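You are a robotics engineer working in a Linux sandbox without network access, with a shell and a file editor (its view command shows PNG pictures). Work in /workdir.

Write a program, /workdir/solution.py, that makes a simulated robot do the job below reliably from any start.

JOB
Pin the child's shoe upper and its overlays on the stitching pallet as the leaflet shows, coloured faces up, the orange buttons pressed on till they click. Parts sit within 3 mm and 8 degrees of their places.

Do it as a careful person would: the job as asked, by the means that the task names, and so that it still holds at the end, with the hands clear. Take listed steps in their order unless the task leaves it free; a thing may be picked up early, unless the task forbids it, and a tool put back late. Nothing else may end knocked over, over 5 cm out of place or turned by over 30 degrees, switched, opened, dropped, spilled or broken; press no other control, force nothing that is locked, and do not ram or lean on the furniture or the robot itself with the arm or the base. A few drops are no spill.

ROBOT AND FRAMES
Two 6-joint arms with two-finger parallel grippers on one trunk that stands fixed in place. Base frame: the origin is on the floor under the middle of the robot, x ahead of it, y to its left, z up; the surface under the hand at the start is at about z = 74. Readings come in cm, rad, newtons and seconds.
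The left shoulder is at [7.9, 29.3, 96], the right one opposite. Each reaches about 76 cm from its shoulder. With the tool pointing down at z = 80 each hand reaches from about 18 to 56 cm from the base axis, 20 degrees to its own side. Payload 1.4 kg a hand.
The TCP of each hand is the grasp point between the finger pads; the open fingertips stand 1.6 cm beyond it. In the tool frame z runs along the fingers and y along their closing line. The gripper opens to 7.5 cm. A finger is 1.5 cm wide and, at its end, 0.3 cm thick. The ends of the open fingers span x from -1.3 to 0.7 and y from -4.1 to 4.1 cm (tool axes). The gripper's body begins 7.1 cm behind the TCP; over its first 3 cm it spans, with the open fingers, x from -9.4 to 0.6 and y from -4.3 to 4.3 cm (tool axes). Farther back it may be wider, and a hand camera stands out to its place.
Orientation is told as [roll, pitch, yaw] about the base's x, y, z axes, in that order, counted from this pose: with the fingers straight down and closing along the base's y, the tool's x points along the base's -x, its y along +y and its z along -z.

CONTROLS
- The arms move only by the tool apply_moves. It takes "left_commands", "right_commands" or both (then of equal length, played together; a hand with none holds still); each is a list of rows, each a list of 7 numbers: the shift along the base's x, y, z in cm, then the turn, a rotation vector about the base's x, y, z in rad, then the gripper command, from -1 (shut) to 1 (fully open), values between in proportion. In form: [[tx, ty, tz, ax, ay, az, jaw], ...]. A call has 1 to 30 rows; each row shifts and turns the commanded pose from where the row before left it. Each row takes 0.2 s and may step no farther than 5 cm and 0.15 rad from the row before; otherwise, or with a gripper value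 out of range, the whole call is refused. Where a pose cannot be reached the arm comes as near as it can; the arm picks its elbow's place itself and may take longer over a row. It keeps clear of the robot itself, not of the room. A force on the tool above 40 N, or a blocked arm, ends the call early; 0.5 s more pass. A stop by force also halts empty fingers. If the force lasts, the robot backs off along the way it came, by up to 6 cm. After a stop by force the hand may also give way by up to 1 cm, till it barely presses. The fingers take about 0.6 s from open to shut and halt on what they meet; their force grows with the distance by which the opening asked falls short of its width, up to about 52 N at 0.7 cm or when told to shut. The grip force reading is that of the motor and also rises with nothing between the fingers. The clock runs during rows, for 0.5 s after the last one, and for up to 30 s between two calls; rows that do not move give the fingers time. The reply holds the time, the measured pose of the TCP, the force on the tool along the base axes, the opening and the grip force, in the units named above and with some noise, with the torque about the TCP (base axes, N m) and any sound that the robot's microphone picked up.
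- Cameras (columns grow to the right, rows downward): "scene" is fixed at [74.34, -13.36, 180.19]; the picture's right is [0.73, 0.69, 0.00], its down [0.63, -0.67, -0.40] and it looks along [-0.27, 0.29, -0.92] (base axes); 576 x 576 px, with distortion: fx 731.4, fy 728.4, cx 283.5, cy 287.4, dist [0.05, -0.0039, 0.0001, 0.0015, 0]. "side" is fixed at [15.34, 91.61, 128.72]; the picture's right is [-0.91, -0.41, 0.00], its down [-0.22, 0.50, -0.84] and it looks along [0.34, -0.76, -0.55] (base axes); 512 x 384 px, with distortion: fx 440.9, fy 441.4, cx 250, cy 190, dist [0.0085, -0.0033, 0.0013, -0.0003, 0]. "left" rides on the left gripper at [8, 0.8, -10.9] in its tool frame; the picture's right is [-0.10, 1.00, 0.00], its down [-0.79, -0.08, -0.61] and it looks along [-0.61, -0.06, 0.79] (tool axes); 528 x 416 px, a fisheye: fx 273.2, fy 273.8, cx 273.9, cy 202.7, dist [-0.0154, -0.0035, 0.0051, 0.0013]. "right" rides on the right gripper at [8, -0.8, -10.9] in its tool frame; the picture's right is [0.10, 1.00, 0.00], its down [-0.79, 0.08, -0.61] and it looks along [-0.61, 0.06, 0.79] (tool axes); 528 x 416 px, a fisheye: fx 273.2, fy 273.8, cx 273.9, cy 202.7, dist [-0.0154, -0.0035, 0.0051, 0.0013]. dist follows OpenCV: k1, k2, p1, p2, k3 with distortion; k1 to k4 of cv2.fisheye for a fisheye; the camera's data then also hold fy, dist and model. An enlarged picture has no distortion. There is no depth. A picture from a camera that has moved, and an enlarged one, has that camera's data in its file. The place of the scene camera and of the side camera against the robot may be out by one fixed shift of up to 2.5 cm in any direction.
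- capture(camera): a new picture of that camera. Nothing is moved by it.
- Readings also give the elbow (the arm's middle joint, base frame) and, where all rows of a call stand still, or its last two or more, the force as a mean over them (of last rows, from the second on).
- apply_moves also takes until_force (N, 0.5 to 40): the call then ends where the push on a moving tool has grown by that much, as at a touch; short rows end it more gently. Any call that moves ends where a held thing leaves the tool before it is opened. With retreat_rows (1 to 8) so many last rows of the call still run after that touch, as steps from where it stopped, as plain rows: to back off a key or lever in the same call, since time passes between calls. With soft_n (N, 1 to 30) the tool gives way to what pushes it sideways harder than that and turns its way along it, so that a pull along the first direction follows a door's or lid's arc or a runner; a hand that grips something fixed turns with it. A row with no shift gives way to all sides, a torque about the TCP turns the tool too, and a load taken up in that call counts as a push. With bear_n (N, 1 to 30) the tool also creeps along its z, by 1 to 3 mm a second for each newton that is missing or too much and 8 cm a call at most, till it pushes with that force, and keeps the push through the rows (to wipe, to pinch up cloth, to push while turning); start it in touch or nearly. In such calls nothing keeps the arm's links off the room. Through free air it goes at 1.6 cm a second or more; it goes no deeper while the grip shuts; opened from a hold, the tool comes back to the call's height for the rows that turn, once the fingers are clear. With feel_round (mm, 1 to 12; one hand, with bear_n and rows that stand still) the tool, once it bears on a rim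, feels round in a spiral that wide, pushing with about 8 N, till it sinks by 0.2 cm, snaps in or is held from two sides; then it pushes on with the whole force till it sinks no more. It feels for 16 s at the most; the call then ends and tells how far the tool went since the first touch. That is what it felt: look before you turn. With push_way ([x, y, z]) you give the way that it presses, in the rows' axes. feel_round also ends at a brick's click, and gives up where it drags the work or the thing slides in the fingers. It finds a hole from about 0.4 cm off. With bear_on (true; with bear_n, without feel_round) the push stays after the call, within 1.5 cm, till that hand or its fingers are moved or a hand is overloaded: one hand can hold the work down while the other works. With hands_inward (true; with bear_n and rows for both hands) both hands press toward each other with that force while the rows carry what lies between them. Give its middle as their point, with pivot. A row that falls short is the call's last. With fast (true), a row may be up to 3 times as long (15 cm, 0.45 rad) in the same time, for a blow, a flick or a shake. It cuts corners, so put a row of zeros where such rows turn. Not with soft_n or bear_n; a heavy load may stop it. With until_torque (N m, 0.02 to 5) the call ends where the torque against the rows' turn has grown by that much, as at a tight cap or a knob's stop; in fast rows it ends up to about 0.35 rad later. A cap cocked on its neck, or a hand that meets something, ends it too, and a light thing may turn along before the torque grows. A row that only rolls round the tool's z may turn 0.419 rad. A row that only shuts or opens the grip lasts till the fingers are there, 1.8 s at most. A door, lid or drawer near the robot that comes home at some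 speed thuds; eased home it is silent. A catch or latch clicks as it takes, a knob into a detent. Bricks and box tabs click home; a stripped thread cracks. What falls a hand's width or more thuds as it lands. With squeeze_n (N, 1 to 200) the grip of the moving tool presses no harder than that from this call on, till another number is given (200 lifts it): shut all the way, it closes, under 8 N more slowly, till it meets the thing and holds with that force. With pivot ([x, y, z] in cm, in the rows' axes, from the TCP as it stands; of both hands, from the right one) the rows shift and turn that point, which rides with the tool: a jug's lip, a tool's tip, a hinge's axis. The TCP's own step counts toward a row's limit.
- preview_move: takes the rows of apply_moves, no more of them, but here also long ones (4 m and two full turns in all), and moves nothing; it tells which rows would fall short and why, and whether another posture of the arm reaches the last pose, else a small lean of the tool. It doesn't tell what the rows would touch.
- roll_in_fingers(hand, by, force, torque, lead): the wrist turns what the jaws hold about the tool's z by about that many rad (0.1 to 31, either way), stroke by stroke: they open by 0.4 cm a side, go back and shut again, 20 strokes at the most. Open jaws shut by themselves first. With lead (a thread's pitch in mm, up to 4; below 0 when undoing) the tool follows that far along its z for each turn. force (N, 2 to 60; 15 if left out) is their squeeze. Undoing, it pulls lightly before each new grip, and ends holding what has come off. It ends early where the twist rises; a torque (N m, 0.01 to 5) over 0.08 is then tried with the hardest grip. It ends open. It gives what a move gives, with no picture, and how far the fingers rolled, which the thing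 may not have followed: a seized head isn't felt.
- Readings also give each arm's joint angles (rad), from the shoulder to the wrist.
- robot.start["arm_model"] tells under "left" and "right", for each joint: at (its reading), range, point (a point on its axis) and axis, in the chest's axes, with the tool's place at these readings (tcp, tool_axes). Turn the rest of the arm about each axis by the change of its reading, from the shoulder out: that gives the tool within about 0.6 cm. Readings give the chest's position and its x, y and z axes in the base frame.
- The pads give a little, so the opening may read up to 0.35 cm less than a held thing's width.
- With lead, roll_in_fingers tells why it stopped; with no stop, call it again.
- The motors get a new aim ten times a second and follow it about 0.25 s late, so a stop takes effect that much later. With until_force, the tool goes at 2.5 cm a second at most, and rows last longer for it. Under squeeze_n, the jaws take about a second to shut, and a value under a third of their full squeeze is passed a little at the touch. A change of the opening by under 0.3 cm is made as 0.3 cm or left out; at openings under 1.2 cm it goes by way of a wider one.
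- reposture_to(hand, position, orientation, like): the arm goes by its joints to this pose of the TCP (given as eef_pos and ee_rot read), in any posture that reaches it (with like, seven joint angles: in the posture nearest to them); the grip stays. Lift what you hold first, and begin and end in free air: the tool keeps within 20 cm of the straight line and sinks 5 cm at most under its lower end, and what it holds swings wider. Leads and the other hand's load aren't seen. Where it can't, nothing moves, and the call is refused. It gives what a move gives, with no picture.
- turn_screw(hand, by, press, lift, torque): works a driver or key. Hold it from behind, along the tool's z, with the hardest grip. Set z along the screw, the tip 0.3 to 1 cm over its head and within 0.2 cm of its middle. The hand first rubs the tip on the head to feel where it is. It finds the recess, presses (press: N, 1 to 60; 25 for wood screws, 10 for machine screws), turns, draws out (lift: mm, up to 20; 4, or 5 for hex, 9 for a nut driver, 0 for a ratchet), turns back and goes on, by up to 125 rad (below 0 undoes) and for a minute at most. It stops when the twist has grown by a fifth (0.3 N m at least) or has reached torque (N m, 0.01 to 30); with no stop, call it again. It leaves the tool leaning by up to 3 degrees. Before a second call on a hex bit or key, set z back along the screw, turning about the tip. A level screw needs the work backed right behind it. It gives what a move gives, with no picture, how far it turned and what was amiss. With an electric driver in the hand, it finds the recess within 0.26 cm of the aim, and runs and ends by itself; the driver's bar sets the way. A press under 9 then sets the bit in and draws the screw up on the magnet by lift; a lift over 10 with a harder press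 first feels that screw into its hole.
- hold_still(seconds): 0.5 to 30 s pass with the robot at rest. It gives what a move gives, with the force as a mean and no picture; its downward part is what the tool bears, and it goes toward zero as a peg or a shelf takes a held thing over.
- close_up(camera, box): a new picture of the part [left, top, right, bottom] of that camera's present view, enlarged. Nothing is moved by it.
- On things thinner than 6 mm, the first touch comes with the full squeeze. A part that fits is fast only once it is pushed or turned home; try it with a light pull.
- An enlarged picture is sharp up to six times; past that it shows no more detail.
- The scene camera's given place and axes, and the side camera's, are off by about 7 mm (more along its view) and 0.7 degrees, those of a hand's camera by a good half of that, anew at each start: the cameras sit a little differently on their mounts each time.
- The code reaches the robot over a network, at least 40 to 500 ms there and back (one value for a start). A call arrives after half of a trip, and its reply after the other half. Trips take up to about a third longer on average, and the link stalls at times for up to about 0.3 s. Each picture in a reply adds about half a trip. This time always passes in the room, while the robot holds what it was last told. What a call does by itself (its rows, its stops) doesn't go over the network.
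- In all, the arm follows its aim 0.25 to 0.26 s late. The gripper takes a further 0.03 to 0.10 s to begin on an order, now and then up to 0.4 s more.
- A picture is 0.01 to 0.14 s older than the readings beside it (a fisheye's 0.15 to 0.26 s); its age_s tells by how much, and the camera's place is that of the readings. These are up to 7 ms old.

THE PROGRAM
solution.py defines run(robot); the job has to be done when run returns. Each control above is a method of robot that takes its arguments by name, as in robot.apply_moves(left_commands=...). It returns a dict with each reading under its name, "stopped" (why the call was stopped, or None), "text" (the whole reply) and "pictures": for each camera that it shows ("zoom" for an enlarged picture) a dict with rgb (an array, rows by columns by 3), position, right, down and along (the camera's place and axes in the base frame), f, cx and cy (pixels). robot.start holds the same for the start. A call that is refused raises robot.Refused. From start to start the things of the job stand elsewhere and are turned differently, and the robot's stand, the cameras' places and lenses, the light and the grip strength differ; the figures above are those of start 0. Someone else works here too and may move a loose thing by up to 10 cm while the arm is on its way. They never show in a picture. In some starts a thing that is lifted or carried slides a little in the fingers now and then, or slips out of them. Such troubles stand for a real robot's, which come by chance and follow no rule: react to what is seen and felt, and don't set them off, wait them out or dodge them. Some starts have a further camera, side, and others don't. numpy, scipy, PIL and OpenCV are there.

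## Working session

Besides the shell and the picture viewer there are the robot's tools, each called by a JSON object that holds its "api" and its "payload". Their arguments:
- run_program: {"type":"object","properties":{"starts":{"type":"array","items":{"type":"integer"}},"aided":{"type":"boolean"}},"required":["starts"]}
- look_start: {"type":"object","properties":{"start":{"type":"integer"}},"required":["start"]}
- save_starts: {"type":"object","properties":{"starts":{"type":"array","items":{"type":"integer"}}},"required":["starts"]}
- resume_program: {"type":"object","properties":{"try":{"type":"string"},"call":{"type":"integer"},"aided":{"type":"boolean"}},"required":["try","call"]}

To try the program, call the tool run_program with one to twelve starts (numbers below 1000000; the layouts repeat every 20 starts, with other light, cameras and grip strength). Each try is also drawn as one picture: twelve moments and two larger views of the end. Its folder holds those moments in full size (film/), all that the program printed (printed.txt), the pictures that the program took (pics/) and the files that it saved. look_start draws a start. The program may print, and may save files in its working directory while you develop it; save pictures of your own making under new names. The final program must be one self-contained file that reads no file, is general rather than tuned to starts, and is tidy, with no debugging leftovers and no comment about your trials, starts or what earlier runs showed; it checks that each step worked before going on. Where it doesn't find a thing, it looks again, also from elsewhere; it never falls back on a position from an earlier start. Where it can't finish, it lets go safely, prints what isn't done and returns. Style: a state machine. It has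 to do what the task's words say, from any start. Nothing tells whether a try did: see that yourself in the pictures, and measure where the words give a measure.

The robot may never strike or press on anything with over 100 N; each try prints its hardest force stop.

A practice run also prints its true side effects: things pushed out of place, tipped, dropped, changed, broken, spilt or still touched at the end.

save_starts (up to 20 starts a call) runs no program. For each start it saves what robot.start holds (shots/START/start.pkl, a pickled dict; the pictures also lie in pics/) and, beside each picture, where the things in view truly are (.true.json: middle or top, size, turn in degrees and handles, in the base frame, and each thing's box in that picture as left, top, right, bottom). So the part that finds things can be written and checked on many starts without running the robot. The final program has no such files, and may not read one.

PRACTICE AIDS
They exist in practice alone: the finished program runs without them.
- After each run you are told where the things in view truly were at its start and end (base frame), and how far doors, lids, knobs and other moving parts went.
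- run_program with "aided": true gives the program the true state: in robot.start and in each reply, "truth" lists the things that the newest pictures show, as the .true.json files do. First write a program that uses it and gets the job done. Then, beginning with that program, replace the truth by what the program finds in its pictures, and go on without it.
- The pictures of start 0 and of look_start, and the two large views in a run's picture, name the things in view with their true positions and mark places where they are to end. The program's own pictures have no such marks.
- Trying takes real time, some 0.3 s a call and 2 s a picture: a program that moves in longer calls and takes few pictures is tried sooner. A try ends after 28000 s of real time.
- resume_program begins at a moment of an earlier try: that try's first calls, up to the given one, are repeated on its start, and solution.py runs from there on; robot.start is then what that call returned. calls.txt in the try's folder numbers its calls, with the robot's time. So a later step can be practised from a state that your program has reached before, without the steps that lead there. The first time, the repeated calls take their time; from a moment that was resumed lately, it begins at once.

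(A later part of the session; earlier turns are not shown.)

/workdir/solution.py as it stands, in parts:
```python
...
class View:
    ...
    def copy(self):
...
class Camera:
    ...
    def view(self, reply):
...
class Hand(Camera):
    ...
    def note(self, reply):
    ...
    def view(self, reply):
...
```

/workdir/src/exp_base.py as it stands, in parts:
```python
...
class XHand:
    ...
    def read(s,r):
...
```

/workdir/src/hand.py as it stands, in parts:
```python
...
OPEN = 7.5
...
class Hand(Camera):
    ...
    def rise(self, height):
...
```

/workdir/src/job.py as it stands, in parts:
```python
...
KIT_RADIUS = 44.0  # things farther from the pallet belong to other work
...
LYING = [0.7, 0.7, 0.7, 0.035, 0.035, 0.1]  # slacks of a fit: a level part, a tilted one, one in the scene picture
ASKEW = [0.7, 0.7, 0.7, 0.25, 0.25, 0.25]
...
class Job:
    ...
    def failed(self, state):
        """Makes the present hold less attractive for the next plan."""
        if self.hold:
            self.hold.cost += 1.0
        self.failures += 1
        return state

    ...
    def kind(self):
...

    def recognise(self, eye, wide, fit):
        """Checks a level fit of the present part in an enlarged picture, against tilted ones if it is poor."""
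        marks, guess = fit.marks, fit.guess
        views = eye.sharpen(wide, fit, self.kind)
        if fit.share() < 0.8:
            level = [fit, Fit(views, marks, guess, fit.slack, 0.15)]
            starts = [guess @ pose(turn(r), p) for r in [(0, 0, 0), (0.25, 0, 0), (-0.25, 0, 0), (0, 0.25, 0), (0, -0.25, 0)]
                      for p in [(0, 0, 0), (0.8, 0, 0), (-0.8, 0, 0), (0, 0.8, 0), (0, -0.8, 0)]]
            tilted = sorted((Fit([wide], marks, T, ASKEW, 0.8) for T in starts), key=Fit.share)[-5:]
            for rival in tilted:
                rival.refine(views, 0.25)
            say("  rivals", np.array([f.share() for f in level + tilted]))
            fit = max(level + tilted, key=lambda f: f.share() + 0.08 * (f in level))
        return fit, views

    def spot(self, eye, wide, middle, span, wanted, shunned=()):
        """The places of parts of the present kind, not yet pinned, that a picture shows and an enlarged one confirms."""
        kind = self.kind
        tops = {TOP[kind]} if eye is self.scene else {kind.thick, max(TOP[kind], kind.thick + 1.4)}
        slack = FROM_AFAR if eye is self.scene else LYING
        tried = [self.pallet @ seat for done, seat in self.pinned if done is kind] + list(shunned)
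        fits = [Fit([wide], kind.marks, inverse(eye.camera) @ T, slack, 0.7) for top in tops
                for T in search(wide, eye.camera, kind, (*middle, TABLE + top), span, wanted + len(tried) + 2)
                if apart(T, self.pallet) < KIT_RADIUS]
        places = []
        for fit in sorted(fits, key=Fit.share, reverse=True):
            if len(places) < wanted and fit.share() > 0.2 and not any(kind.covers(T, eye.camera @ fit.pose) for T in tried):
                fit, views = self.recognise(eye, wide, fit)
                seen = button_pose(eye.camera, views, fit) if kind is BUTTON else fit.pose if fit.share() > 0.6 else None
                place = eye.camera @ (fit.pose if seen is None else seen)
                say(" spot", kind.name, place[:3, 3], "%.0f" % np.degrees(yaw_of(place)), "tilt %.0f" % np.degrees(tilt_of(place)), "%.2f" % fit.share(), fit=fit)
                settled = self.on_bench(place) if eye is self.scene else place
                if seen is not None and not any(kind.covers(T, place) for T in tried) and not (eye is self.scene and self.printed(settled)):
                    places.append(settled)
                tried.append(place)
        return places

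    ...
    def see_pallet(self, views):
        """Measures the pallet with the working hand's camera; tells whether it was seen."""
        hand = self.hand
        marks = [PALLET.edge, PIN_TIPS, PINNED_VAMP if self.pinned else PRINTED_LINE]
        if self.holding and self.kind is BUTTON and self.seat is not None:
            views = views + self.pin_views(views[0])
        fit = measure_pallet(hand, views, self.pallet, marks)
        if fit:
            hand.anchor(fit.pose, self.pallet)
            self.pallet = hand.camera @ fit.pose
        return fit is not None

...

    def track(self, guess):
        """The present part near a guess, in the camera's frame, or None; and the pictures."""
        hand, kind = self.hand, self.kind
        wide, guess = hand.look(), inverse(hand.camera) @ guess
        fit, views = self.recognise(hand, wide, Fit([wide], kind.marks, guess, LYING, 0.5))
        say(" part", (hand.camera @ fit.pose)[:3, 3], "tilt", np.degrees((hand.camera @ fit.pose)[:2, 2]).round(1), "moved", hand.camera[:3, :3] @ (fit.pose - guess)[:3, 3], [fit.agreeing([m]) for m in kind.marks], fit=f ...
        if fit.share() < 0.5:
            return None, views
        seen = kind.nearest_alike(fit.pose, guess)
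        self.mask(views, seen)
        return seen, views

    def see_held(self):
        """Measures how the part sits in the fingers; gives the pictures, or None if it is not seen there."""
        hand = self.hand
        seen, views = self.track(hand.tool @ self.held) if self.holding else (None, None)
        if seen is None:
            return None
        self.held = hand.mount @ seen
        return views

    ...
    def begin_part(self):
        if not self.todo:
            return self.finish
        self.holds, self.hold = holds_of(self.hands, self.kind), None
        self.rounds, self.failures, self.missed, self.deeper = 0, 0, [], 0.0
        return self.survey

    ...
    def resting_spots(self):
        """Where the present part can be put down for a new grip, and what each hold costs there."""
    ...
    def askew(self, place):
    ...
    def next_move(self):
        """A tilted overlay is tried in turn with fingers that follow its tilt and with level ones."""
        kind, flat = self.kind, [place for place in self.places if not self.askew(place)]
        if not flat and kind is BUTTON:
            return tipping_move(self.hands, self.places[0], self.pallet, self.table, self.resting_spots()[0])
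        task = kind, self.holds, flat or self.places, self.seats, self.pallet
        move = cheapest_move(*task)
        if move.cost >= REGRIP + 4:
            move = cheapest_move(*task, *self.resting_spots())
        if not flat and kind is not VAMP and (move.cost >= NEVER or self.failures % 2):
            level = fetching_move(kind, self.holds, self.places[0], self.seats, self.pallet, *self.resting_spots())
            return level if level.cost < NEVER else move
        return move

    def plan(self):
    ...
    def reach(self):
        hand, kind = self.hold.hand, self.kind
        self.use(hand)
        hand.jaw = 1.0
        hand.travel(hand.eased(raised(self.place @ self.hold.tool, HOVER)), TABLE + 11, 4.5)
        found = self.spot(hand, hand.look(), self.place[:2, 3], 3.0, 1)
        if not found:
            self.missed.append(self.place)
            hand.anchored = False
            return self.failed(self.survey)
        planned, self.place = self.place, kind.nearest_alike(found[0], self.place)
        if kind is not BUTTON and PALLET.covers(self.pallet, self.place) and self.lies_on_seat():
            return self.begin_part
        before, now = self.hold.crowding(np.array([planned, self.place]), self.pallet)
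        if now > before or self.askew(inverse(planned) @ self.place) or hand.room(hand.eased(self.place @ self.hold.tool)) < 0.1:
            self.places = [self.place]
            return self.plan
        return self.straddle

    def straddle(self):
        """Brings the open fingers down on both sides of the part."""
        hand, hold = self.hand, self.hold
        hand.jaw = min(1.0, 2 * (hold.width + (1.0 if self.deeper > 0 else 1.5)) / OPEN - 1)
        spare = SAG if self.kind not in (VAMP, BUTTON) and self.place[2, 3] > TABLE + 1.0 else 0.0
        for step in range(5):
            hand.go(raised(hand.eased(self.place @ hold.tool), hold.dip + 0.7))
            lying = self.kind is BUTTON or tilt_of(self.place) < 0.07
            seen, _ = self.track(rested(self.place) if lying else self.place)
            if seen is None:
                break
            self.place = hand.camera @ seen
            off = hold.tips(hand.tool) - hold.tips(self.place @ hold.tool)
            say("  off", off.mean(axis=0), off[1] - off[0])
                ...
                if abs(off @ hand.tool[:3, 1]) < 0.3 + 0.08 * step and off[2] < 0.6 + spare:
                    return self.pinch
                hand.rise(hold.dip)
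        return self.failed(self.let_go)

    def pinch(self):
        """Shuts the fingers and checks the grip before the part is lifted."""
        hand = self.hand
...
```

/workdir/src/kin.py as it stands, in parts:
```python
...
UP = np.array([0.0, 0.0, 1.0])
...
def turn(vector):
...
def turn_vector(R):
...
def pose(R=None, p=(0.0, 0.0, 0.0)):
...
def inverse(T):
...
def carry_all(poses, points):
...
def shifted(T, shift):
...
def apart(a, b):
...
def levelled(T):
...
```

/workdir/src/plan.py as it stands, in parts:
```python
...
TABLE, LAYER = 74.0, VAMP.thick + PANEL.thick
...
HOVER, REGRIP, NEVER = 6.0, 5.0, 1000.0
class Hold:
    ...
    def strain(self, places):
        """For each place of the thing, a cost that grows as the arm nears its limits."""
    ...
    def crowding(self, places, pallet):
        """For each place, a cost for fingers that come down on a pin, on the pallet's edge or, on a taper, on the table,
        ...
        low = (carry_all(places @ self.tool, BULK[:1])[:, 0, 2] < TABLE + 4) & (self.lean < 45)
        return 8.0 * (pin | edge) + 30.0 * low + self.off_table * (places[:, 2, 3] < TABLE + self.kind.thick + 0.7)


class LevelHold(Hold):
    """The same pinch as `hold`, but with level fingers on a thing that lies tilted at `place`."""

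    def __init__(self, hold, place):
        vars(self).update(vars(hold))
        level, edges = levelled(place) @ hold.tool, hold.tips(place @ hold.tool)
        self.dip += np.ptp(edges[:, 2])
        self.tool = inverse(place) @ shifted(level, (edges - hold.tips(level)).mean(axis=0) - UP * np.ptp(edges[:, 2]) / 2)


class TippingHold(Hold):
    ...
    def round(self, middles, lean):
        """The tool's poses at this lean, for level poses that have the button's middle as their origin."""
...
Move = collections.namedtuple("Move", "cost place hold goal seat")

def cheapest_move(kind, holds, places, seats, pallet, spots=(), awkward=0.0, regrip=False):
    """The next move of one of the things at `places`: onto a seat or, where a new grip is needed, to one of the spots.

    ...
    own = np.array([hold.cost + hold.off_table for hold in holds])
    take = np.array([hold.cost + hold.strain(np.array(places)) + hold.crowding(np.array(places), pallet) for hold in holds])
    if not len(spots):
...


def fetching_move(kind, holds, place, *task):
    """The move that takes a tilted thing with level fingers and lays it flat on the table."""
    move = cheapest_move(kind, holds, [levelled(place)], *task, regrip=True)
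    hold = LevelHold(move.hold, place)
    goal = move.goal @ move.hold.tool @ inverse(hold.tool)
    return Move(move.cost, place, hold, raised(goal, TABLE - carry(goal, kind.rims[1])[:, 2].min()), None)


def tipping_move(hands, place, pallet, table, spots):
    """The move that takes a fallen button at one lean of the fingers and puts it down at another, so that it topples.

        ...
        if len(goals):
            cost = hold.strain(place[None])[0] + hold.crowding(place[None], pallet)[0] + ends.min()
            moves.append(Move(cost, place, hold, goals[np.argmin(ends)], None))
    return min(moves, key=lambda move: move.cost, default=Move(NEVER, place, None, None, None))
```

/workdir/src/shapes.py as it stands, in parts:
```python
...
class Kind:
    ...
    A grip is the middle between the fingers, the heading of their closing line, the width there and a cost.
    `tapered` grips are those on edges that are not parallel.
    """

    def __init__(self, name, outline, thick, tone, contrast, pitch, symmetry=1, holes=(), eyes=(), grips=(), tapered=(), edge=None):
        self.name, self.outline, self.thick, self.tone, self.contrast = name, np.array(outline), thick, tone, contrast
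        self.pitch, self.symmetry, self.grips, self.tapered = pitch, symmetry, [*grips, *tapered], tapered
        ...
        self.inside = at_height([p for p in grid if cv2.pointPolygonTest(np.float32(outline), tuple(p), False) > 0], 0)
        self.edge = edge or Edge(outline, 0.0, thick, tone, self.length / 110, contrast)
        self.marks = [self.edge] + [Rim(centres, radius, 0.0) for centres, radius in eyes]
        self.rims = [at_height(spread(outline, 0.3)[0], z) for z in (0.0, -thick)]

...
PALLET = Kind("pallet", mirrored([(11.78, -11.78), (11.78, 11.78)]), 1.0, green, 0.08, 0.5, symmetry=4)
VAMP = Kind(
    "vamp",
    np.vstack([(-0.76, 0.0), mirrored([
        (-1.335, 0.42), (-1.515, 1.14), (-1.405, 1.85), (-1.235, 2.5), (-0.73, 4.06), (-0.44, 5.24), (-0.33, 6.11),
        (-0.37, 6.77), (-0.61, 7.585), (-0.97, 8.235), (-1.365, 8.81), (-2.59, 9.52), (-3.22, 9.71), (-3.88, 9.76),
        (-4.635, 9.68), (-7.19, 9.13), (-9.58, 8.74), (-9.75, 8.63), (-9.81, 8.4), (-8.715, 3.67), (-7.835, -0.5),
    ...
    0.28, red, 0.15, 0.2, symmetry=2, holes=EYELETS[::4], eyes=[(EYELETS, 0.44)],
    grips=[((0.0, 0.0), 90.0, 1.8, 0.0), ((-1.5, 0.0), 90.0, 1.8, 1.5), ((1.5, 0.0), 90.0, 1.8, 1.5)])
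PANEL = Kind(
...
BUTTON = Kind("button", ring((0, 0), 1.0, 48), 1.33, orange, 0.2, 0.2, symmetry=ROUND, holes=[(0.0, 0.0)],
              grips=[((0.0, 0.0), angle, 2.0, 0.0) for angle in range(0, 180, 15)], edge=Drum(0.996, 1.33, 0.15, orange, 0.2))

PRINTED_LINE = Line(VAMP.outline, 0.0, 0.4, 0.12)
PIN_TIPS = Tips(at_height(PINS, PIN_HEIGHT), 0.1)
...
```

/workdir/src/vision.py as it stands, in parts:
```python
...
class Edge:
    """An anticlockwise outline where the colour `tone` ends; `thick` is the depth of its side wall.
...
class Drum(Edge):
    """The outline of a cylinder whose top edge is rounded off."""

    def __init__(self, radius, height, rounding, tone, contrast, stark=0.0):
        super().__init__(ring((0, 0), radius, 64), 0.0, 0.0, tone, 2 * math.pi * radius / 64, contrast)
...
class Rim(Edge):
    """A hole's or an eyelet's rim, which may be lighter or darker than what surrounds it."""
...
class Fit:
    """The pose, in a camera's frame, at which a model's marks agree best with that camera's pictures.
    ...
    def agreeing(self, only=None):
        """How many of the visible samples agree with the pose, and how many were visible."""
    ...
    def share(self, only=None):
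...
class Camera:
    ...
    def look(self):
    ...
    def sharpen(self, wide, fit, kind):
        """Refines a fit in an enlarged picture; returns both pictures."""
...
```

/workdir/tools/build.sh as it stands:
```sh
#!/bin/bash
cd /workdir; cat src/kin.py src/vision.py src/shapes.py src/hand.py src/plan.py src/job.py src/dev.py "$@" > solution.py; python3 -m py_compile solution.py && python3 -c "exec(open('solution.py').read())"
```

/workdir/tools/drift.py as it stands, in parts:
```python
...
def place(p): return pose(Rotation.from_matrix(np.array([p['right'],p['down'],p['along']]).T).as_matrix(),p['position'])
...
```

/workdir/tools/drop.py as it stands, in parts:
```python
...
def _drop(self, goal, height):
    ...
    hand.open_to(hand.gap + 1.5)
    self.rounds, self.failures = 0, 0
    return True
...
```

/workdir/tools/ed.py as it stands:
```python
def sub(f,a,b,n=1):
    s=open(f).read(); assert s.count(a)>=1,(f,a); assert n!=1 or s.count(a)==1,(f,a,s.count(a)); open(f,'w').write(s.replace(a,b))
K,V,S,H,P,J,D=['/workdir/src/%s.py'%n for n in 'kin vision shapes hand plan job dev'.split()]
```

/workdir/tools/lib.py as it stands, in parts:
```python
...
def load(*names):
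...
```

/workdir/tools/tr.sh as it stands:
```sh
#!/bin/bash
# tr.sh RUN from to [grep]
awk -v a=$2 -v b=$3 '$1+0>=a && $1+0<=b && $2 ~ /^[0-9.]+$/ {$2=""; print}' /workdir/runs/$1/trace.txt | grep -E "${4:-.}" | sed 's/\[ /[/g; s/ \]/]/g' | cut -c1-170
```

```bash
cd /workdir; python3 tools/sum.py 023_start304 | cut -c1-130 | head -50; tools/tr.sh 023_start304 263 420 "at grip|move|gap|spot" | head -50
```

```text
== 023_start304
23 vamp left10 w 6.7 c 1.6 [51.4 39.2 ] -> [46.2 13.0]  ST. PI LI
47 DROP vamp [-17.8 3.9 4.4 ] LET
56 vamp left20 w 6.7 c 1.8 [51.2 30.1] -> [46.2 13.0]  ST. PI LI AL... LO.. RE ok
105 toe cap right20 w 3.1 c 4.0 [ 54.2 -12.4] -> [39.0 13.3]  ST. PI LI
126 DROP toe cap [19.8 6.7 4.5] LET
135 toe cap right28 w 3.1 c 3.6 [51.7 -6.6 ] -> [39.0 13.3] 
139 toe cap right20 w 3.2 c 10.1 [52.0 -6.6] -> [27.2 -2.9 ] REST ST. PI LI LAY LET
179 toe cap left10 w 3.1 c 1.4 [27.4 -3.1] -> [39.0 13.3]  ST. PI LI AL... LO.. RE ok
233 eyestay left20 w 1.8 c 3.1 [ 37.3 -13.6] -> [49.6 15.7]  ST. PI LI
258 DROP eyestay [25.4 -6.7 4.6] LET
270 eyestay left28 w 1.8 c 3.2 [ 38.9 -12.0] -> [49.4 10.1]  ST..... LET
330 eyestay left28 w 1.8 c 5.4 [ 40.3 -13.2] -> [49.6 15.7]  ST..... LET SCA
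428 eyestay left36 w 1.8 c 6.1 [ 42.4 -13.9] -> [49.4 10.1]  ST..... LET
484 eyestay left28 w 1.8 c 6.8 [ 41.6 -14.9] -> [49.4 10.1]  ST. PI LET
509 eyestay left20 w 1.8 c 5.8 [ 39.1 -13.8] -> [49.6 15.7]  ST. PI LET SCA
577 eyestay left20 w 1.8 c 5.7 [ 40.1 -14.1] -> [49.6 15.7]  ST..... LET
644 eyestay right36 w 1.8 c 7.6 [ 40.6 -14.4] -> [49.4 10.1]  ST..... LET SCA
733 eyestay left28 w 1.8 c 6.8 [ 41.4 -13.3] -> [49.6 15.7]  ST..... LET
791 eyestay left28 w 1.8 c 8.1 [ 42.1 -13.9] -> [49.6 15.7]  ST..... LET
852 eyestay left36 w 1.8 c 8.7 [ 44.1 -15.3] -> [49.4 10.1]  ST..... LET
919 eyestay right10 w 1.8 c 9.2 [ 47.4 -17.2] -> [27. 3.] REST ST..... LET
983 eyestay right0 w 1.8 c 9.2 [ 46.8 -15.5] -> [29.5 -0.5] REST ST..... LET SCA
1092 eyestay right0 w 1.8 c 9.4 [ 49.4 -17.1] -> [30. -1.] REST ST..... LET SCA
1197 eyestay right20 w 1.8 c 9.5 [ 50.6 -16.7] -> [29. 1.] REST ST..... LET FIN
269  spot eyestay [42.44 -13.29 76.6] 94 tilt 9 0.86
270  spot eyestay [38.93 -12.03 75.56] 97 tilt 0 0.69
270  move eyestay left lean 28 width 1.8 cost 3.2 [38.93 -12.03] -> [49.45 10.14] True
276  spot eyestay [38.79 -12.11 75.33] 97 tilt 1 0.92
282  part [39.27 -12.04 75.3] tilt [0.1 0.6] moved [0.48 0.07 -0.03] [(199, 220), (119, 120)]
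286  part [39.29 -12.04 75.29] tilt [0. 0.7] moved [0.02 0.01 -0.] [(212, 220), (119, 120)]
291  at grip [0.61 -0.96 1.19] [-1.7, 1.7, 6.5]
298  part [39.49 -12.37 75.3] tilt [0. 0.6] moved [0.2 -0.33 0.] [(207, 220), (119, 120)]
302  at grip [0.38 -0.42 1.15] [-1.4, 3.5, 6.8]
309  part [40. -13.02 75.29] tilt [0. 0.7] moved [0.51 -0.66 -0.01] [(209, 220), (60, 60)]
313  part [39.97 -13.02 75.31] tilt [-0. 0.6] moved [-0.03 -0. 0.03] [(210, 220), (120, 120)]
318  at grip [0.53 -0.67 1.18] [-1.3, 1.3, 7.1]
329  spot eyestay [40.3 -13.22 75.54] 98 tilt 0 0.67
330  spot eyestay [42.82 -14.44 76.12] 96 tilt 55 0.96
330  move eyestay left lean 28 width 1.8 cost 5.4 [40.3 -13.22] -> [49.67 15.75] True
336  spot eyestay [40.18 -13.23 75.35] 98 tilt 1 0.91
341  part [40.91 -13.18 75.35] tilt [-0.1 0.7] moved [0.72 0.05 0.] [(128, 220), (120, 120)]
345  part [40.94 -13.17 75.32] tilt [-0.2 0.6] moved [0.03 0.01 -0.03] [(153, 220), (119, 120)]
350  at grip [0.48 -0.79 1.19] [-3.2, 3.7, 6.3]
356  part [41.12 -13.37 75.33] tilt [-0. 0.6] moved [0.19 -0.2 0.02] [(142, 220), (120, 120)]
360  at grip [0.22 -0.51 1.16] [-1.9, 3.4, 6.9]
366  part [41.23 -13.5 75.31] tilt [-0.2 0.7] moved [0.11 -0.13 -0.02] [(147, 220), (120, 120)]
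370  at grip [0.39 -0.65 1.22] [-1.2, 1.9, 6.8]
377  part [41.42 -13.78 75.37] tilt [-0.1 0.6] moved [0.19 -0.28 0.06] [(143, 220), (119, 120)]
385  spot eyestay [43.58 -15.04 75.67] 97 tilt 1 0.58
386  spot eyestay [67.91 1.62 75.95] 89 tilt 0 0.30
387  spot eyestay [67.83 10.49 76.26] 87 tilt 0 0.30
391  spot eyestay [51.53 21.63 74.64] 10 tilt 2 0.25
392  spot eyestay [55.53 18.88 73.78] 99 tilt 2 0.31
393  spot eyestay [44.74 20.23 74.22] 14 tilt 40 0.31
398  spot eyestay [33.09 19.48 74.69] 87 tilt 1 0.27
399  spot eyestay [43.15 26.66 74.86] -2 tilt 1 0.16
400  spot eyestay [37.05 15.01 75.74] 114 tilt 48 0.40
404  spot eyestay [51.31 21.33 75.03] 10 tilt 3 0.36
405  spot eyestay [50.95 4.99 75.03] 165 tilt 2 0.36
406  spot eyestay [55.14 7.01 74.36] 76 tilt 2 0.31
407  spot eyestay [55.06 18.74 75.04] 100 tilt 1 0.30
411  spot eyestay [45.55 6.12 74.72] 167 tilt 3 0.28
412  spot eyestay [32.14 15.66 76.51] 88 tilt 1 0.30
413  spot eyestay [38.93 13.53 74.03] 87 tilt 0 0.19
420  spot eyestay [37.56 28.79 76.68] 179 tilt 2 0.17
```

```bash
cd /workdir; for r in runs/018_* runs/020_*; do grep -h "at grip" $r/trace.txt; done | sed 's/[][,]/ /g' | awk '{print $7, $10}' > /tmp/ag.txt; python3 -c "
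import numpy as np
a=np.loadtxt('/tmp/ag.txt'); print(len(a)); print(np.percentile(a,[0,5,25,50,75,90,95,99,100],axis=0).round(2)); print(a[a[:,0]>0.45])"
```

```text
164
[[-0.31 -1.3 ]
 [-0.14 -0.1 ]
 [-0.03  0.5 ]
 [ 0.06  0.9 ]
 [ 0.16  1.4 ]
 [ 0.24  3.24]
 [ 0.27  3.98]
 [ 0.54  5.05]
 [ 0.63  6.3 ]]
[[0.63 3.3 ]
 [0.53 2.8 ]
 [0.57 3.7 ]]
```

```bash
cd /workdir; python3 tools/pics.py 023_start304 2 1.0 264 275 281 285; cat tools/pics.py | head -30
```

```text
from lib import *
import cv2
from mont import mont
st,log=pickle.load(open(f'runs/{sys.argv[1]}/rec.pkl','rb'))
base=int(open(f'runs/{sys.argv[1]}/trace.txt').read().split()[0])
ims=[]
for i in map(int,sys.argv[4:]):
    while not log[i-base-1][2].get('pictures'): i-=1
    im=cv2.imdecode(list(log[i-base-1][2]['pictures'].values())[0]['rgb'],1); cv2.putText(im,str(i),(4,18),0,.6,(0,255,255),2); ims.append(im)
mont(ims,'/tmp/m.png',int(sys.argv[2]),float(sys.argv[3]))
```

View /tmp/m.png

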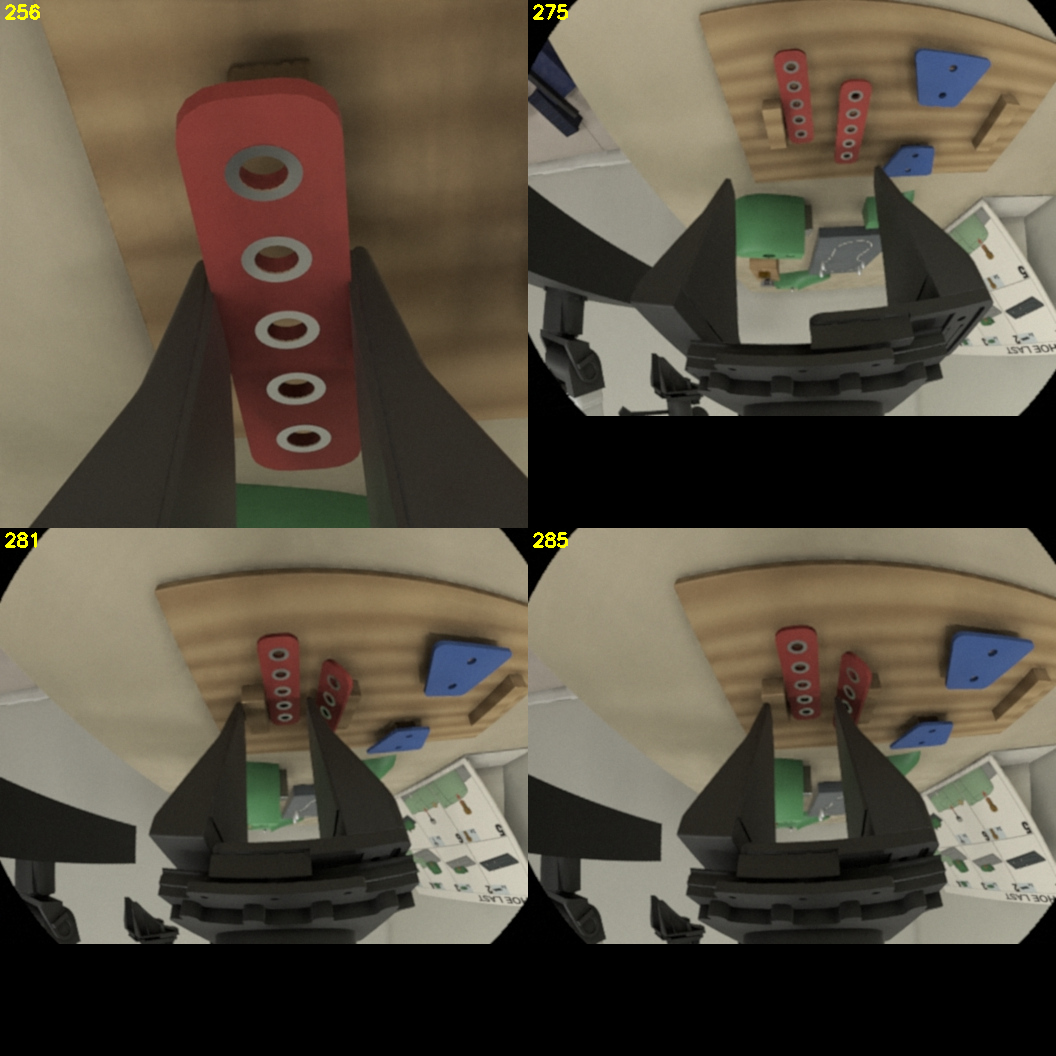

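```bash
cd /workdir; sed -n 70,110p src/kin.py; cp -r src src_bak9; cat > /tmp/e1.py <<'EOF'
from ed import *
# held marks
sub(S,'''    `tapered` grips are those on edges that are not parallel.
    """

    def __init__(self, name, outline, thick, tone, contrast, pitch, symmetry=1, holes=(), eyes=(), grips=(), tapered=(), edge=None):
''','''    `tapered` grips are those on edges that are not parallel. `edges` replace the plain outline, lying and held.
    """

    def __init__(self, name, outline, thick, tone, contrast, pitch, symmetry=1, holes=(), eyes=(), grips=(), tapered=(), edges=None):
''')
sub(S,'''        self.edge = edge or Edge(outline, 0.0, thick, tone, self.length / 110, contrast)
        self.marks = [self.edge] + [Rim(centres, radius, 0.0) for centres, radius in eyes]
''','''        edges = edges or [Edge(outline, 0.0, thick, tone, self.length / 110, contrast)] * 2
        self.marks, self.held_marks = ([edge] + [Rim(centres, radius, 0.0) for centres, radius in eyes] for edge in edges)
''')
sub(S,'''for angle in range(0, 180, 15)], edge=Drum(0.996, 1.33, 0.15, orange, 0.2))''','''for angle in range(0, 180, 15)],
              edges=[Drum(0.996, 1.33, 0.15, orange, 0.2, stark) for stark in (0.0, 0.5)])''')
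sub(V,'contrast, stark=0.0):','contrast, stark):')
sub(J,'[PALLET.edge, PIN_TIPS,','[*PALLET.marks, PIN_TIPS,')
sub(S,'''grips=[((0.0, 0.0), 90.0, 1.8, 0.0), ((-1.5, 0.0), 90.0, 1.8, 1.5), ((1.5, 0.0), 90.0, 1.8, 1.5)])''',
 '''grips=[((x, 0.0), 90.0, 1.8, cost) for x, cost in [(0.0, 0.0), (-1.5, 1.5), (1.5, 1.5), (-2.9, 6.5), (2.9, 6.5)]])''')
sub(J,'''    def recognise(self, eye, wide, fit):
        """Checks a level fit of the present part in an enlarged picture, against tilted ones if it is poor."""
        marks, guess = fit.marks, fit.guess
        views = eye.sharpen(wide, fit, self.kind)
        if fit.share() < 0.8:
''','''    def recognise(self, eye, wide, fit, tether=0.0):
        """Checks a level fit of the present part in an enlarged picture, against tilted ones if it is poor.

        Each cm that a fit lies from the guess counts `tether` against it.
        """
        def score(rival):
            return rival.share() - tether * np.linalg.norm((rival.pose - guess)[:3, 3])

        marks, guess = fit.marks, fit.guess
        views = eye.sharpen(wide, fit, self.kind)
        if score(fit) < 0.8:
''')
sub(J,'key=lambda f: f.share() + 0.08 * (f in level))','key=lambda rival: score(rival) + 0.08 * (rival in level))')
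sub(J,'''    def track(self, guess):''','''    def track(self, guess, held=False):''')
sub(J,'''        fit, views = self.recognise(hand, wide, Fit([wide], kind.marks, guess, LYING, 0.5))''',
'''        fit, views = self.recognise(hand, wide, Fit([wide], kind.held_marks if held else kind.marks, guess, LYING, 0.5), 0.1 * held)''')
sub(J,'[fit.agreeing([m]) for m in kind.marks]','[fit.agreeing([m]) for m in fit.marks]')
sub(J,'self.track(hand.tool @ self.held) if','self.track(hand.tool @ self.held, held=True) if')
# extra guess
sub(J,'''    def spot(self, eye, wide, middle, span, wanted, shunned=()):''','''    def spot(self, eye, wide, middle, span, wanted, shunned=(), guesses=()):''')
sub(J,'''                if apart(T, self.pallet) < KIT_RADIUS]
''','''                if apart(T, self.pallet) < KIT_RADIUS]
        fits += [Fit([wide], kind.marks, inverse(eye.camera) @ T, ASKEW, 1.0) for T in guesses]
''')
sub(J,'''        found = self.spot(hand, hand.look(), self.place[:2, 3], 3.0, 1)
''','''        shifts = itertools.product((-1, 0, 1), repeat=3) if kind is not BUTTON and self.askew(self.place) else ()
        found = self.spot(hand, hand.look(), self.place[:2, 3], 3.0, 1, guesses=[shifted(self.place, shift) for shift in shifts])
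''')
# bumps
sub(P,'''        return 8.0 * (pin | edge) + 30.0 * low + self.off_table * (places[:, 2, 3] < TABLE + self.kind.thick + 0.7)
''','''        return 8.0 * (pin | edge) + 30.0 * low + self.off_table * (places[:, 2, 3] < TABLE + self.kind.thick + 0.7)

    def taking(self, places, pallet, bumps):
        """For each place, the cost of taking the thing there; `bumps` has the tips' places wherever they met something."""
        tips = carry_all(places, self.tips(self.tool))[:, :, None, :2]
        gaps = [np.linalg.norm(tips - bump[:, :2], axis=-1).min(axis=(1, 2)) for bump in bumps]
        return self.cost + self.strain(places) + self.crowding(places, pallet) + sum(14 * np.exp(-(gap / 2.5) ** 2) for gap in gaps)
''')
sub(P,'def cheapest_move(kind, holds, places, seats, pallet, spots=(),','def cheapest_move(kind, holds, places, seats, pallet, bumps, spots=(),')
sub(P,'''    take = np.array([hold.cost + hold.strain(np.array(places)) + hold.crowding(np.array(places), pallet) for hold in holds])''',
'''    take = np.array([hold.taking(np.array(places), pallet, bumps) for hold in holds])''')
sub(P,'def tipping_move(hands, place, pallet, table, spots):','def tipping_move(hands, place, pallet, bumps, table, spots):')
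sub(P,'''            cost = hold.strain(place[None])[0] + hold.crowding(place[None], pallet)[0] + ends.min()
            moves.append(Move(cost, place,''','''            moves.append(Move(hold.taking(place[None], pallet, bumps)[0] + ends.min(), place,''')
sub(P,'''class LevelHold(Hold):
    """The same pinch as `hold`, but with level fingers on a thing that lies tilted at `place`."""

    def __init__(self, hold, place):
        vars(self).update(vars(hold))
        level, edges = levelled(place) @ hold.tool, hold.tips(place @ hold.tool)
        self.dip += np.ptp(edges[:, 2])
        self.tool = inverse(place) @ shifted(level, (edges - hold.tips(level)).mean(axis=0) - UP * np.ptp(edges[:, 2]) / 2)
''','''class FlatterHold(Hold):
    """The same pinch as `hold` on a thing that lies tilted at `place`, with the fingers turned as if it lay at `flatter`."""

    def __init__(self, hold, place, flatter):
        vars(self).update(vars(hold))
        off = hold.tips(place @ hold.tool) - hold.tips(flatter @ hold.tool)
        self.dip += np.ptp(off[:, 2])
        self.tool = inverse(place) @ shifted(flatter @ hold.tool, off.mean(axis=0) - UP * np.ptp(off[:, 2]) / 2)
''')
sub(P,'''def fetching_move(kind, holds, place, *task):
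    """The move that takes a tilted thing with level fingers and lays it flat on the table."""
    move = cheapest_move(kind, holds, [levelled(place)], *task, regrip=True)
    hold = LevelHold(move.hold, place)
''','''def fetching_move(kind, holds, place, part, *task):
    """The move that takes a tilted thing, with fingers that follow only this part of its tilt, and lays it on the table."""
    flatter = place @ pose(turn((1 - part) * turn_vector((inverse(place) @ levelled(place))[:3, :3])))
    move = cheapest_move(kind, holds, [flatter], *task, regrip=True)
    hold = FlatterHold(move.hold, place, flatter)
''')
sub(D,'LevelHold','FlatterHold')
sub(J,'''        """A tilted overlay is tried in turn with fingers that follow its tilt and with level ones."""''',
'''        """A tilted overlay is taken with fingers that follow its tilt or, failing that, with flatter ones."""''')
sub(J,'self.places[0], self.pallet, self.table, self.resting','self.places[0], self.pallet, self.bumps, self.table, self.resting')
sub(J,'''        task = kind, self.holds, flat or self.places, self.seats, self.pallet
        move = cheapest_move(*task)
        if move.cost >= REGRIP + 4:
            move = cheapest_move(*task, *self.resting_spots())
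        if not flat and kind is not VAMP and (move.cost >= NEVER or self.failures % 2):
            level = fetching_move(kind, self.holds, self.places[0], self.seats, self.pallet, *self.resting_spots())
            return level if level.cost < NEVER else move
        return move
''','''        task = self.seats, self.pallet, self.bumps
        move = cheapest_move(kind, self.holds, flat or self.places, *task)
        if move.cost < REGRIP + 4 and flat:
            return move
        task += self.resting_spots()
        move = cheapest_move(kind, self.holds, flat or self.places, *task)
        if flat or kind is VAMP or move.cost < 30 and self.tilted_tries % 3 < 2:
            return move
        moves = [fetching_move(kind, self.holds, self.places[0], part, *task) for part in (0.65, 0.3, 0.0)]
        return next((flatter for flatter in moves if flatter.cost < 30), min(moves + [move], key=lambda other: other.cost))
''')
sub(J,'''        self.failures += 1
''','')
sub(J,'''        self.rounds, self.failures, self.missed, self.deeper = 0, 0, [], 0.0''','''        self.rounds, self.tilted_tries, self.missed, self.bumps, self.deeper = 0, 0, [], [], 0.0''')
sub(J,'''        hand.jaw = min(1.0, 2 * (hold.width + (1.0 if self.deeper > 0 else 1.5)) / OPEN - 1)
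''','''        self.tilted_tries += self.askew(self.place)
        hand.jaw = min(1.0, 2 * (hold.width + (1.0 if self.deeper > 0 or self.bumps else 1.5)) / OPEN - 1)
''')
sub(J,'''                    return self.pinch
                hand.rise(hold.dip)
''','''                    return self.pinch
                if off[2] > 0.75 + spare:
                    self.bumps.append(hold.tips(self.place @ hold.tool))
                    break
                hand.rise(hold.dip)
''')
EOF
PYTHONPATH=$PYTHONPATH:tools python3 /tmp/e1.py; sed -i 's/self.rounds, self.failures = 0, 0/self.rounds = 0/' tools/drop.py; grep -n "failures\|\.edge\b" src/{vision,shapes,hand,plan,job}.py; tools/build.sh; python3 tools/sum.py 023_start313 023_start307 | cut -c1-130 | head -70
```

```text
def turned_about(T, point, vector):
    R = turn(vector)
    return pose(R, point - R @ point) @ T


def apart(a, b):
    return np.linalg.norm((a - b)[:2, 3])


def yaw_of(T):
    return math.atan2(T[1, 0] - T[0, 1], T[0, 0] + T[1, 1])


def tilt_of(T):
    return math.acos(np.clip(T[2, 2], -1, 1))


def levelled(T):
    return flat_pose(*T[:3, 3], yaw_of(T))


def rested(T):
    """The pose with its z axis turned to the nearest of upright, level and upside down."""
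    tilt = tilt_of(T)
    return turned_about(T, T[:3, 3], unit(np.cross(UP, T[:3, 2]) + 1e-9) * (round(2 * tilt / math.pi) * math.pi / 2 - tilt))


def tool_turn(yaw, lean):
    """Tool axes with a level closing line, the fingers leaning towards the heading `yaw`."""
    return turn([0, 0, yaw]) @ turn([0, -lean, 0]) @ TOOL_DOWN


# ---------------------------------------------------------------- arm geometry

class Chain:
    """Closed-form inverse kinematics of one arm, built from the robot's own arm model."""

    def __init__(self, model, chest):
        joints = [0, 1, 3, 4, 5, 6]
== 023_start313
22 vamp left20 w 6.7 c 2.9 [53.7 28.4] -> [51.6 0.8]  ST.. PI LI
47 DROP vamp [-17.7 4.5 4.5 ] LET
56 vamp left28 w 6.7 c 3.4 [54.5 18.5] -> [51.6 0.8]  ST. PI LI AL.... LO.. RE ok
122 toe cap right36 w 2.6 c 13.1 [ 61.4 -22.4 ] -> [44.4 0.2]  ST. PI LI
142 DROP toe cap [21.3 6.7 4.3] LET
152 toe cap right36 w 3.1 c 9.6 [ 60.1 -19.6] -> [44.4 0.2] 
156 toe cap right36 w 3.1 c 16.0 [ 60.3 -19.9] -> [ 35.1 -20.5 ] REST ST. PI LET
176 toe cap right20 w 3.2 c 12.1 [ 59.1 -20.1] -> [ 38.2 -22.5 ] REST
180 toe cap right36 w 3.2 c 13.5 [ 59.1 -20.5] -> [41.8 18.1] REST ST. PI LI LAY LET SCA SCA SCA FIN
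== 023_start307
22 vamp left20 w 6.7 c 2.2 [46.1 27.7 ] -> [49.0 -0.7]  ST. PI LI
42 DROP vamp [-21.7 -2.7 4.3] LET
53 vamp left10 w 6.7 c 3.0 [49.5 19.9] -> [49.0 -0.7]  ST. PI LI AL... LO.. RE ok
107 toe cap right28 w 3.2 c 5.5 [ 57.0 -25.2] -> [41.9 0.1]  ST. PI LI
127 DROP toe cap [7.9 2.0 4.5] LET
137 toe cap right10 w 3.1 c 4.8 [49.9 -8.8] -> [41.9 0.1]  ST. PI LI AL... LO.. RE ok
187 eyestay right28 w 1.8 c 4.3 [ 40.3 -26.4] -> [52.0 -3.9]  ST. PI LI
209 DROP eyestay [23.7 -2.2 4.6] LET
220 eyestay right28 w 1.8 c 5.0 [ 45.7 -26.4] -> [52. -3.9]  ST. PI LI AL.... LO.. RE ok
284 eyestay right36 w 1.8 c 8.9 [ 43.5 -23.9] -> [52.6 1.6]  ST..... LET
329 eyestay right10 w 1.8 c 10.6 [ 45.5 -22.3] -> [31. -7.5] REST ST..... LET
393 eyestay right0 w 1.8 c 10.7 [ 45.2 -22.0] -> [31. -7.5] REST ST..... LET
453 eyestay right20 w 1.8 c 10.7 [ 44.7 -21.8] -> [31. -7.5] REST ST..... LET
501 eyestay right36 w 1.8 c 10.8 [ 45.6 -21.2] -> [52.7 1.6]  ST..... LET
547 eyestay right36 w 1.8 c 10.9 [ 46.5 -20.1] -> [52.6 1.6]  ST..... LET
594 eyestay right28 w 1.8 c 11.3 [ 48.1 -19.5] -> [31. -8.] REST ST..... LET
638 eyestay right10 w 1.8 c 11.7 [ 49.1 -19.1 ] -> [31.5 -8. ] REST ST..... LET
699 eyestay right20 w 1.8 c 11.8 [ 48.4 -18.9] -> [31. -7.] REST ST..... LET
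761 eyestay right0 w 1.8 c 11.9 [ 48.1 -18.9 ] -> [31.5 -8. ] REST ST..... LET
822 eyestay right10 w 1.8 c 12.1 [ 47.3 -18.8 ] -> [31.5 -7. ] REST ST..... LET
891 eyestay right10 w 1.8 c 12.1 [ 47.6 -18.8] -> [31. -8.] REST ST. PI LI LAY
913 DROP eyestay [12.6 -7.2 4.5] LET
922 eyestay left36 w 1.8 c 6.1 [ 39.9 -12.1] -> [52.3 1.6] 
927 eyestay left28 w 1.8 c 11.5 [ 40.2 -12.7] -> [50.5 15.9] REST ST. PI LI LAY LET
975 eyestay left20 w 1.8 c 3.2 [51.0 15.7] -> [52.3 1.6]  ST.. PI LI AL... LO.. AL.. LO.. RE ok
1052 side panel right28 w 4.2 c 3.7 [ 55.5 -26.6] -> [52.6 -7.8] 
1065 side panel right28 w 4.2 c 11.9 [ 56.4 -18.0] -> [32.5 7.2] REST SCA
1144 side panel right20 w 4.2 c 4.9 [ 55.5 -26.6] -> [52.6 -7.8] 
1148 side panel right36 w 4.2 c 7.1 [ 55.7 -26.8] -> [52.6 -7.8]  ST. PI LI
1168 DROP side panel [11.9 7.2 4.3] LET
1182 side panel right20 w 4.2 c 11.9 [ 56.4 -18.0] -> [32.1 7.7] REST
1198 side panel right20 w 4.2 c 13.2 [ 54.5 -13.4] -> [52.6 -7.8] 
1205 side panel right28 w 5.1 c 11.9 [ 54.2 -13.4] -> [52.6 -7.8]  ST. PI LI AL... LO.. RE ok
1256 side panel right28 w 4.2 c 11.9 [ 56.8 -16.9] -> [32.6 7.7] REST SCA
1330 side panel right20 w 4.2 c 12.3 [ 56.8 -16.9] -> [31. -4.2] REST
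1334 side panel right20 w 4.2 c 12.3 [ 56.4 -16.8] -> [31.0 -4.1] REST ST. PI LET SCA SCA FIN
```

```bash
cd /workdir; cat > /tmp/e2.py <<'EOF'
from ed import *
sub(P,'''    def taking(self, places, pallet, bumps):
        """For each place, the cost of taking the thing there; `bumps` has the tips' places wherever they met something."""
        tips = carry_all(places, self.tips(self.tool))[:, :, None, :2]
        gaps = [np.linalg.norm(tips - bump[:, :2], axis=-1).min(axis=(1, 2)) for bump in bumps]
''','''    def landing(self, places):
        """For each place, where the middles of the two open fingers come down."""
        return carry_all(places, self.fingers[2:4])[..., :2]

    def taking(self, places, pallet, bumps):
        """For each place, the cost of taking the thing there; `bumps` are landings at which a finger has met something."""
        gaps = [np.linalg.norm(self.landing(places)[:, :, None] - bump, axis=-1).min(axis=(1, 2)) for bump in bumps]
''')
sub(J,'self.bumps.append(hold.tips(self.place @ hold.tool))','self.bumps.append(hold.landing(self.place[None])[0])')
EOF
PYTHONPATH=$PYTHONPATH:tools python3 /tmp/e2.py; tools/build.sh; tools/tr.sh 023_start307 1048 1075; tools/tr.sh 023_start307 1250 1266;  tools/tr.sh 023_start307 1326 1362; python3 tools/pics.py 023_start307 3 0.7 1050 1069 1260 1333 1339 1345
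```

```text
1050  scene pallet [48.65 -0.72 75.97] 0.96
1051  rivals [0.58 0.58 0.98 0.98 0.98 0.98 0.98]
1051  spot side panel [56.42 -18.04 74.83] -7 tilt 21 0.98
1051  away 5.3 False
1052  rivals [0.47 0.48 0.98 0.98 0.98 0.98 0.98]
1052  spot side panel [55.59 -26.64 74.87] 172 tilt 19 0.98
1052  away 4.0 False
1052  plan
1052  move side panel right lean 28 width 4.2 cost 3.7 [55.59 -26.64] -> [52.68 -7.82] True
1052  reach
1056  rivals [0.55 0.46 0.55 0.55 0.55 0.55 0.55]
1056  spot side panel [57.98 -27.77 73.12] -78 tilt 10 0.55
1056  survey
1060  scene pallet [48.67 -0.71 75.92] 0.96
1061  rivals [0.58 0.58 0.98 0.98 0.98 0.98 0.98]
1061  spot side panel [56.43 -18.05 74.82] -7 tilt 21 0.98
1061  away 5.3 False
1061  study
1065  pallet [49.05 -0.89 74.93] [(150, 190), (36, 44), (98, 125)] doubt 0.018 True
1065  bias [0.84 2.9 0.14] [-0.87 -0.75 -0.37]
1065  plan
1065  move side panel right lean 28 width 4.2 cost 11.9 [56.43 -18.05] -> [32.57 7.25] False
1065  reach
1069  rivals [0.46 0.43 0.52 0.54 0.53 0.53 0.57]
1069  spot side panel [58.35 -17.56 73.51] -116 tilt 15 0.57
1070  rivals [0.29 0.29 0.52 0.52 0.52 0.52 0.56]
1070  spot side panel [58.36 -17.58 73.52] -116 tilt 15 0.56
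1070  survey
1074  scene pallet [48.67 -0.71 75.92] 0.95
1074  study
1250  rivals [0.76 0.75 0.67 0.76 0.76 0.76 0.76]
1250  part [52.65 -7.96 75.65] tilt [-0.1 0.] moved [-0.04 -0.14 -0.01] [(178, 220), (10, 24)]
1250  pallet [48.66 -0.79 75.06] [(91, 92), (7, 18), (91, 116)] doubt 0.019 True
1250  seat [13.2 -0.02 -0.09] 15.38 -0.09
1250  seat [0.07 -0.02 -0.09] 0.07 -0.09
1250  PINNED side panel
1250  begin_part
1250  survey
1255  scene pallet [48.68 -0.71 75.9] 0.97
1256  rivals [0.55 0.52 0.98 0.98 0.98 0.98 0.98]
1256  spot side panel [57.01 -17.08 73.86] -13 tilt 20 0.98
1256  away 4.2 False
1256  plan
1256  move side panel right lean 28 width 4.2 cost 11.9 [56.84 -16.99] -> [32.63 7.78] False
1256  reach
1261  rivals [0.48 0.25 0.46 0.47 0.47 0.46 0.46]
1261  spot side panel [56.95 -17.24 74.69] 164 tilt 5 0.48
1261  survey
1265  scene pallet [48.66 -0.71 75.96] 0.95
1265  study
1329  scene pallet [48.67 -0.72 75.93] 0.97
1330  rivals [0.54 0.51 0.98 0.98 0.98 0.98 0.98]
1330  spot side panel [57. -17.08 73.87] -13 tilt 20 0.98
1330  away 4.2 False
1330  plan
1330  move side panel right lean 20 width 4.2 cost 12.3 [56.83 -16.99] -> [31. -4.26] False
1330  reach
1334  spot side panel [56.47 -16.89 75.68] -12 tilt 20 0.92
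1334  plan
1334  move side panel right lean 20 width 4.2 cost 12.3 [56.47 -16.89] -> [31.06 -4.15] False
1334  reach
1338  spot side panel [56.44 -16.87 75.68] -12 tilt 20 0.92
1338  straddle
1342  part [56.46 -16.83 75.67] tilt [13.1 15.2] moved [0.02 0.04 -0.01] [(218, 220), (13, 24)]
1342  off [0.08 -0.06 2.64] [-0. 0. 0.]
1344  at grip [0.21 0.07 0.02] [-1.7, -0.1, 0.7]
1344  pinch
1345  gap 2.01 width 4.2
1345  let_go
1351  survey
1356  scene pallet [48.7 -0.61 75.84] 0.92
1356  scan
1361  rivals [0.22 0.21 0.23 0.23 0.23 0.23 0.23]
1361  spot side panel [43. 43.06 74.77] -1 tilt 4 0.22
1362  rivals [0.27 0.27 0.25 0.28 0.28 0.27 0.27]
1362  spot side panel [52.81 43.19 74.12] -2 tilt 1 0.27
```

View /tmp/m.png

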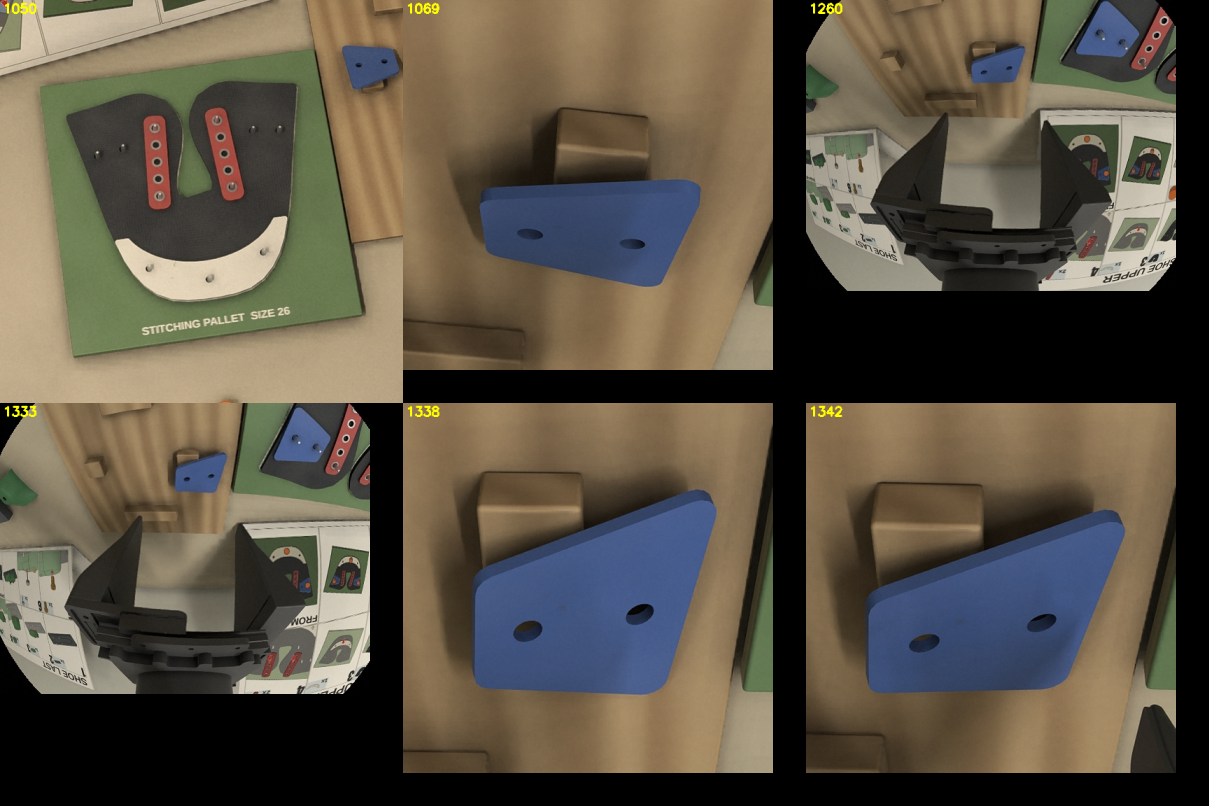

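```bash
cd /workdir; cat > /tmp/t1.py <<'EOF'
from lib import *
import cv2,time
g={}; exec(compile(open('solution.py').read(),'solution.py','exec'),g); g['LevelHold']=g['FlatterHold']
run=sys.argv[1]
st,log=pickle.load(open(f'runs/{run}/rec.pkl','rb')); states=pickle.load(open(f'runs/{run}/states.pkl','rb'))
un=lambda r: dict(r,pictures={k:dict(p,rgb=cv2.imdecode(p['rgb'],1)[...,::-1].copy()) for k,p in r['pictures'].items()})
g['say']=lambda *a,**k: print(*a)
for n0 in map(int,sys.argv[2:]):
    blob=[s for s in states if s[0]==n0 and s[1]=='reach'][0][2]
    i=next(k for k in range(n0,len(log)) if log[k][0]=='capture')
    class R:
        start={}
        def close_up(s,**k): return un(log[i+1][2])
    job=g['load_job'](blob,R()); hand=job.hold.hand; hand.note(log[i][2]); wide=hand.view(un(log[i][2]))
    t=time.process_time()
    import itertools
    f=job.spot(hand,wide,job.place[:2,3],3.0,1,guesses=[g['shifted'](job.place,s) for s in itertools.product((-1,0,1),repeat=3)])
    print(n0,len(f),time.process_time()-t)
EOF
PYTHONPATH=$PYTHONPATH:tools python3 /tmp/t1.py 023_start307 1052 1065 1256 1330
```

```text
Traceback (most recent call last):
  File "/tmp/t1.py", line 14, in <module>
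    job=g['load_job'](blob,R()); hand=job.hold.hand; hand.note(log[i][2]); wide=hand.view(un(log[i][2]))
                                                     ~~~~~~~~~^^^^^^^^^^^
  File "solution.py", line 860, in note
    self.read = pose(Rotation.from_euler("xyz", reply[self.name + "_ee_rot"]).as_matrix() @ TOOL_DOWN,
                                                ~~~~~^^^^^^^^^^^^^^^^^^^^^^^
KeyError: 'right_ee_rot'
```

```bash
cd /workdir; sed -i 's/hand.note(log\[i\]\[2\])/hand.note(log[i-1][2])/' /tmp/t1.py; PYTHONPATH=$PYTHONPATH:tools python3 /tmp/t1.py 023_start307 1052 1065 1256 1330
```

```text
 spot side panel [ 56.13 -26.91  75.51] 172 tilt 21 0.94
1052 1 1.8330728729999999
 spot side panel [ 56.39 -18.07  75.66] -6 tilt 23 0.94
1065 1 1.8676777189999996
 spot side panel [ 56.41 -16.98  75.55] -12 tilt 21 0.90
1256 1 1.9276557090000006
 spot side panel [ 56.47 -16.89  75.68] -12 tilt 20 0.92
1330 1 1.9431225449999996
```

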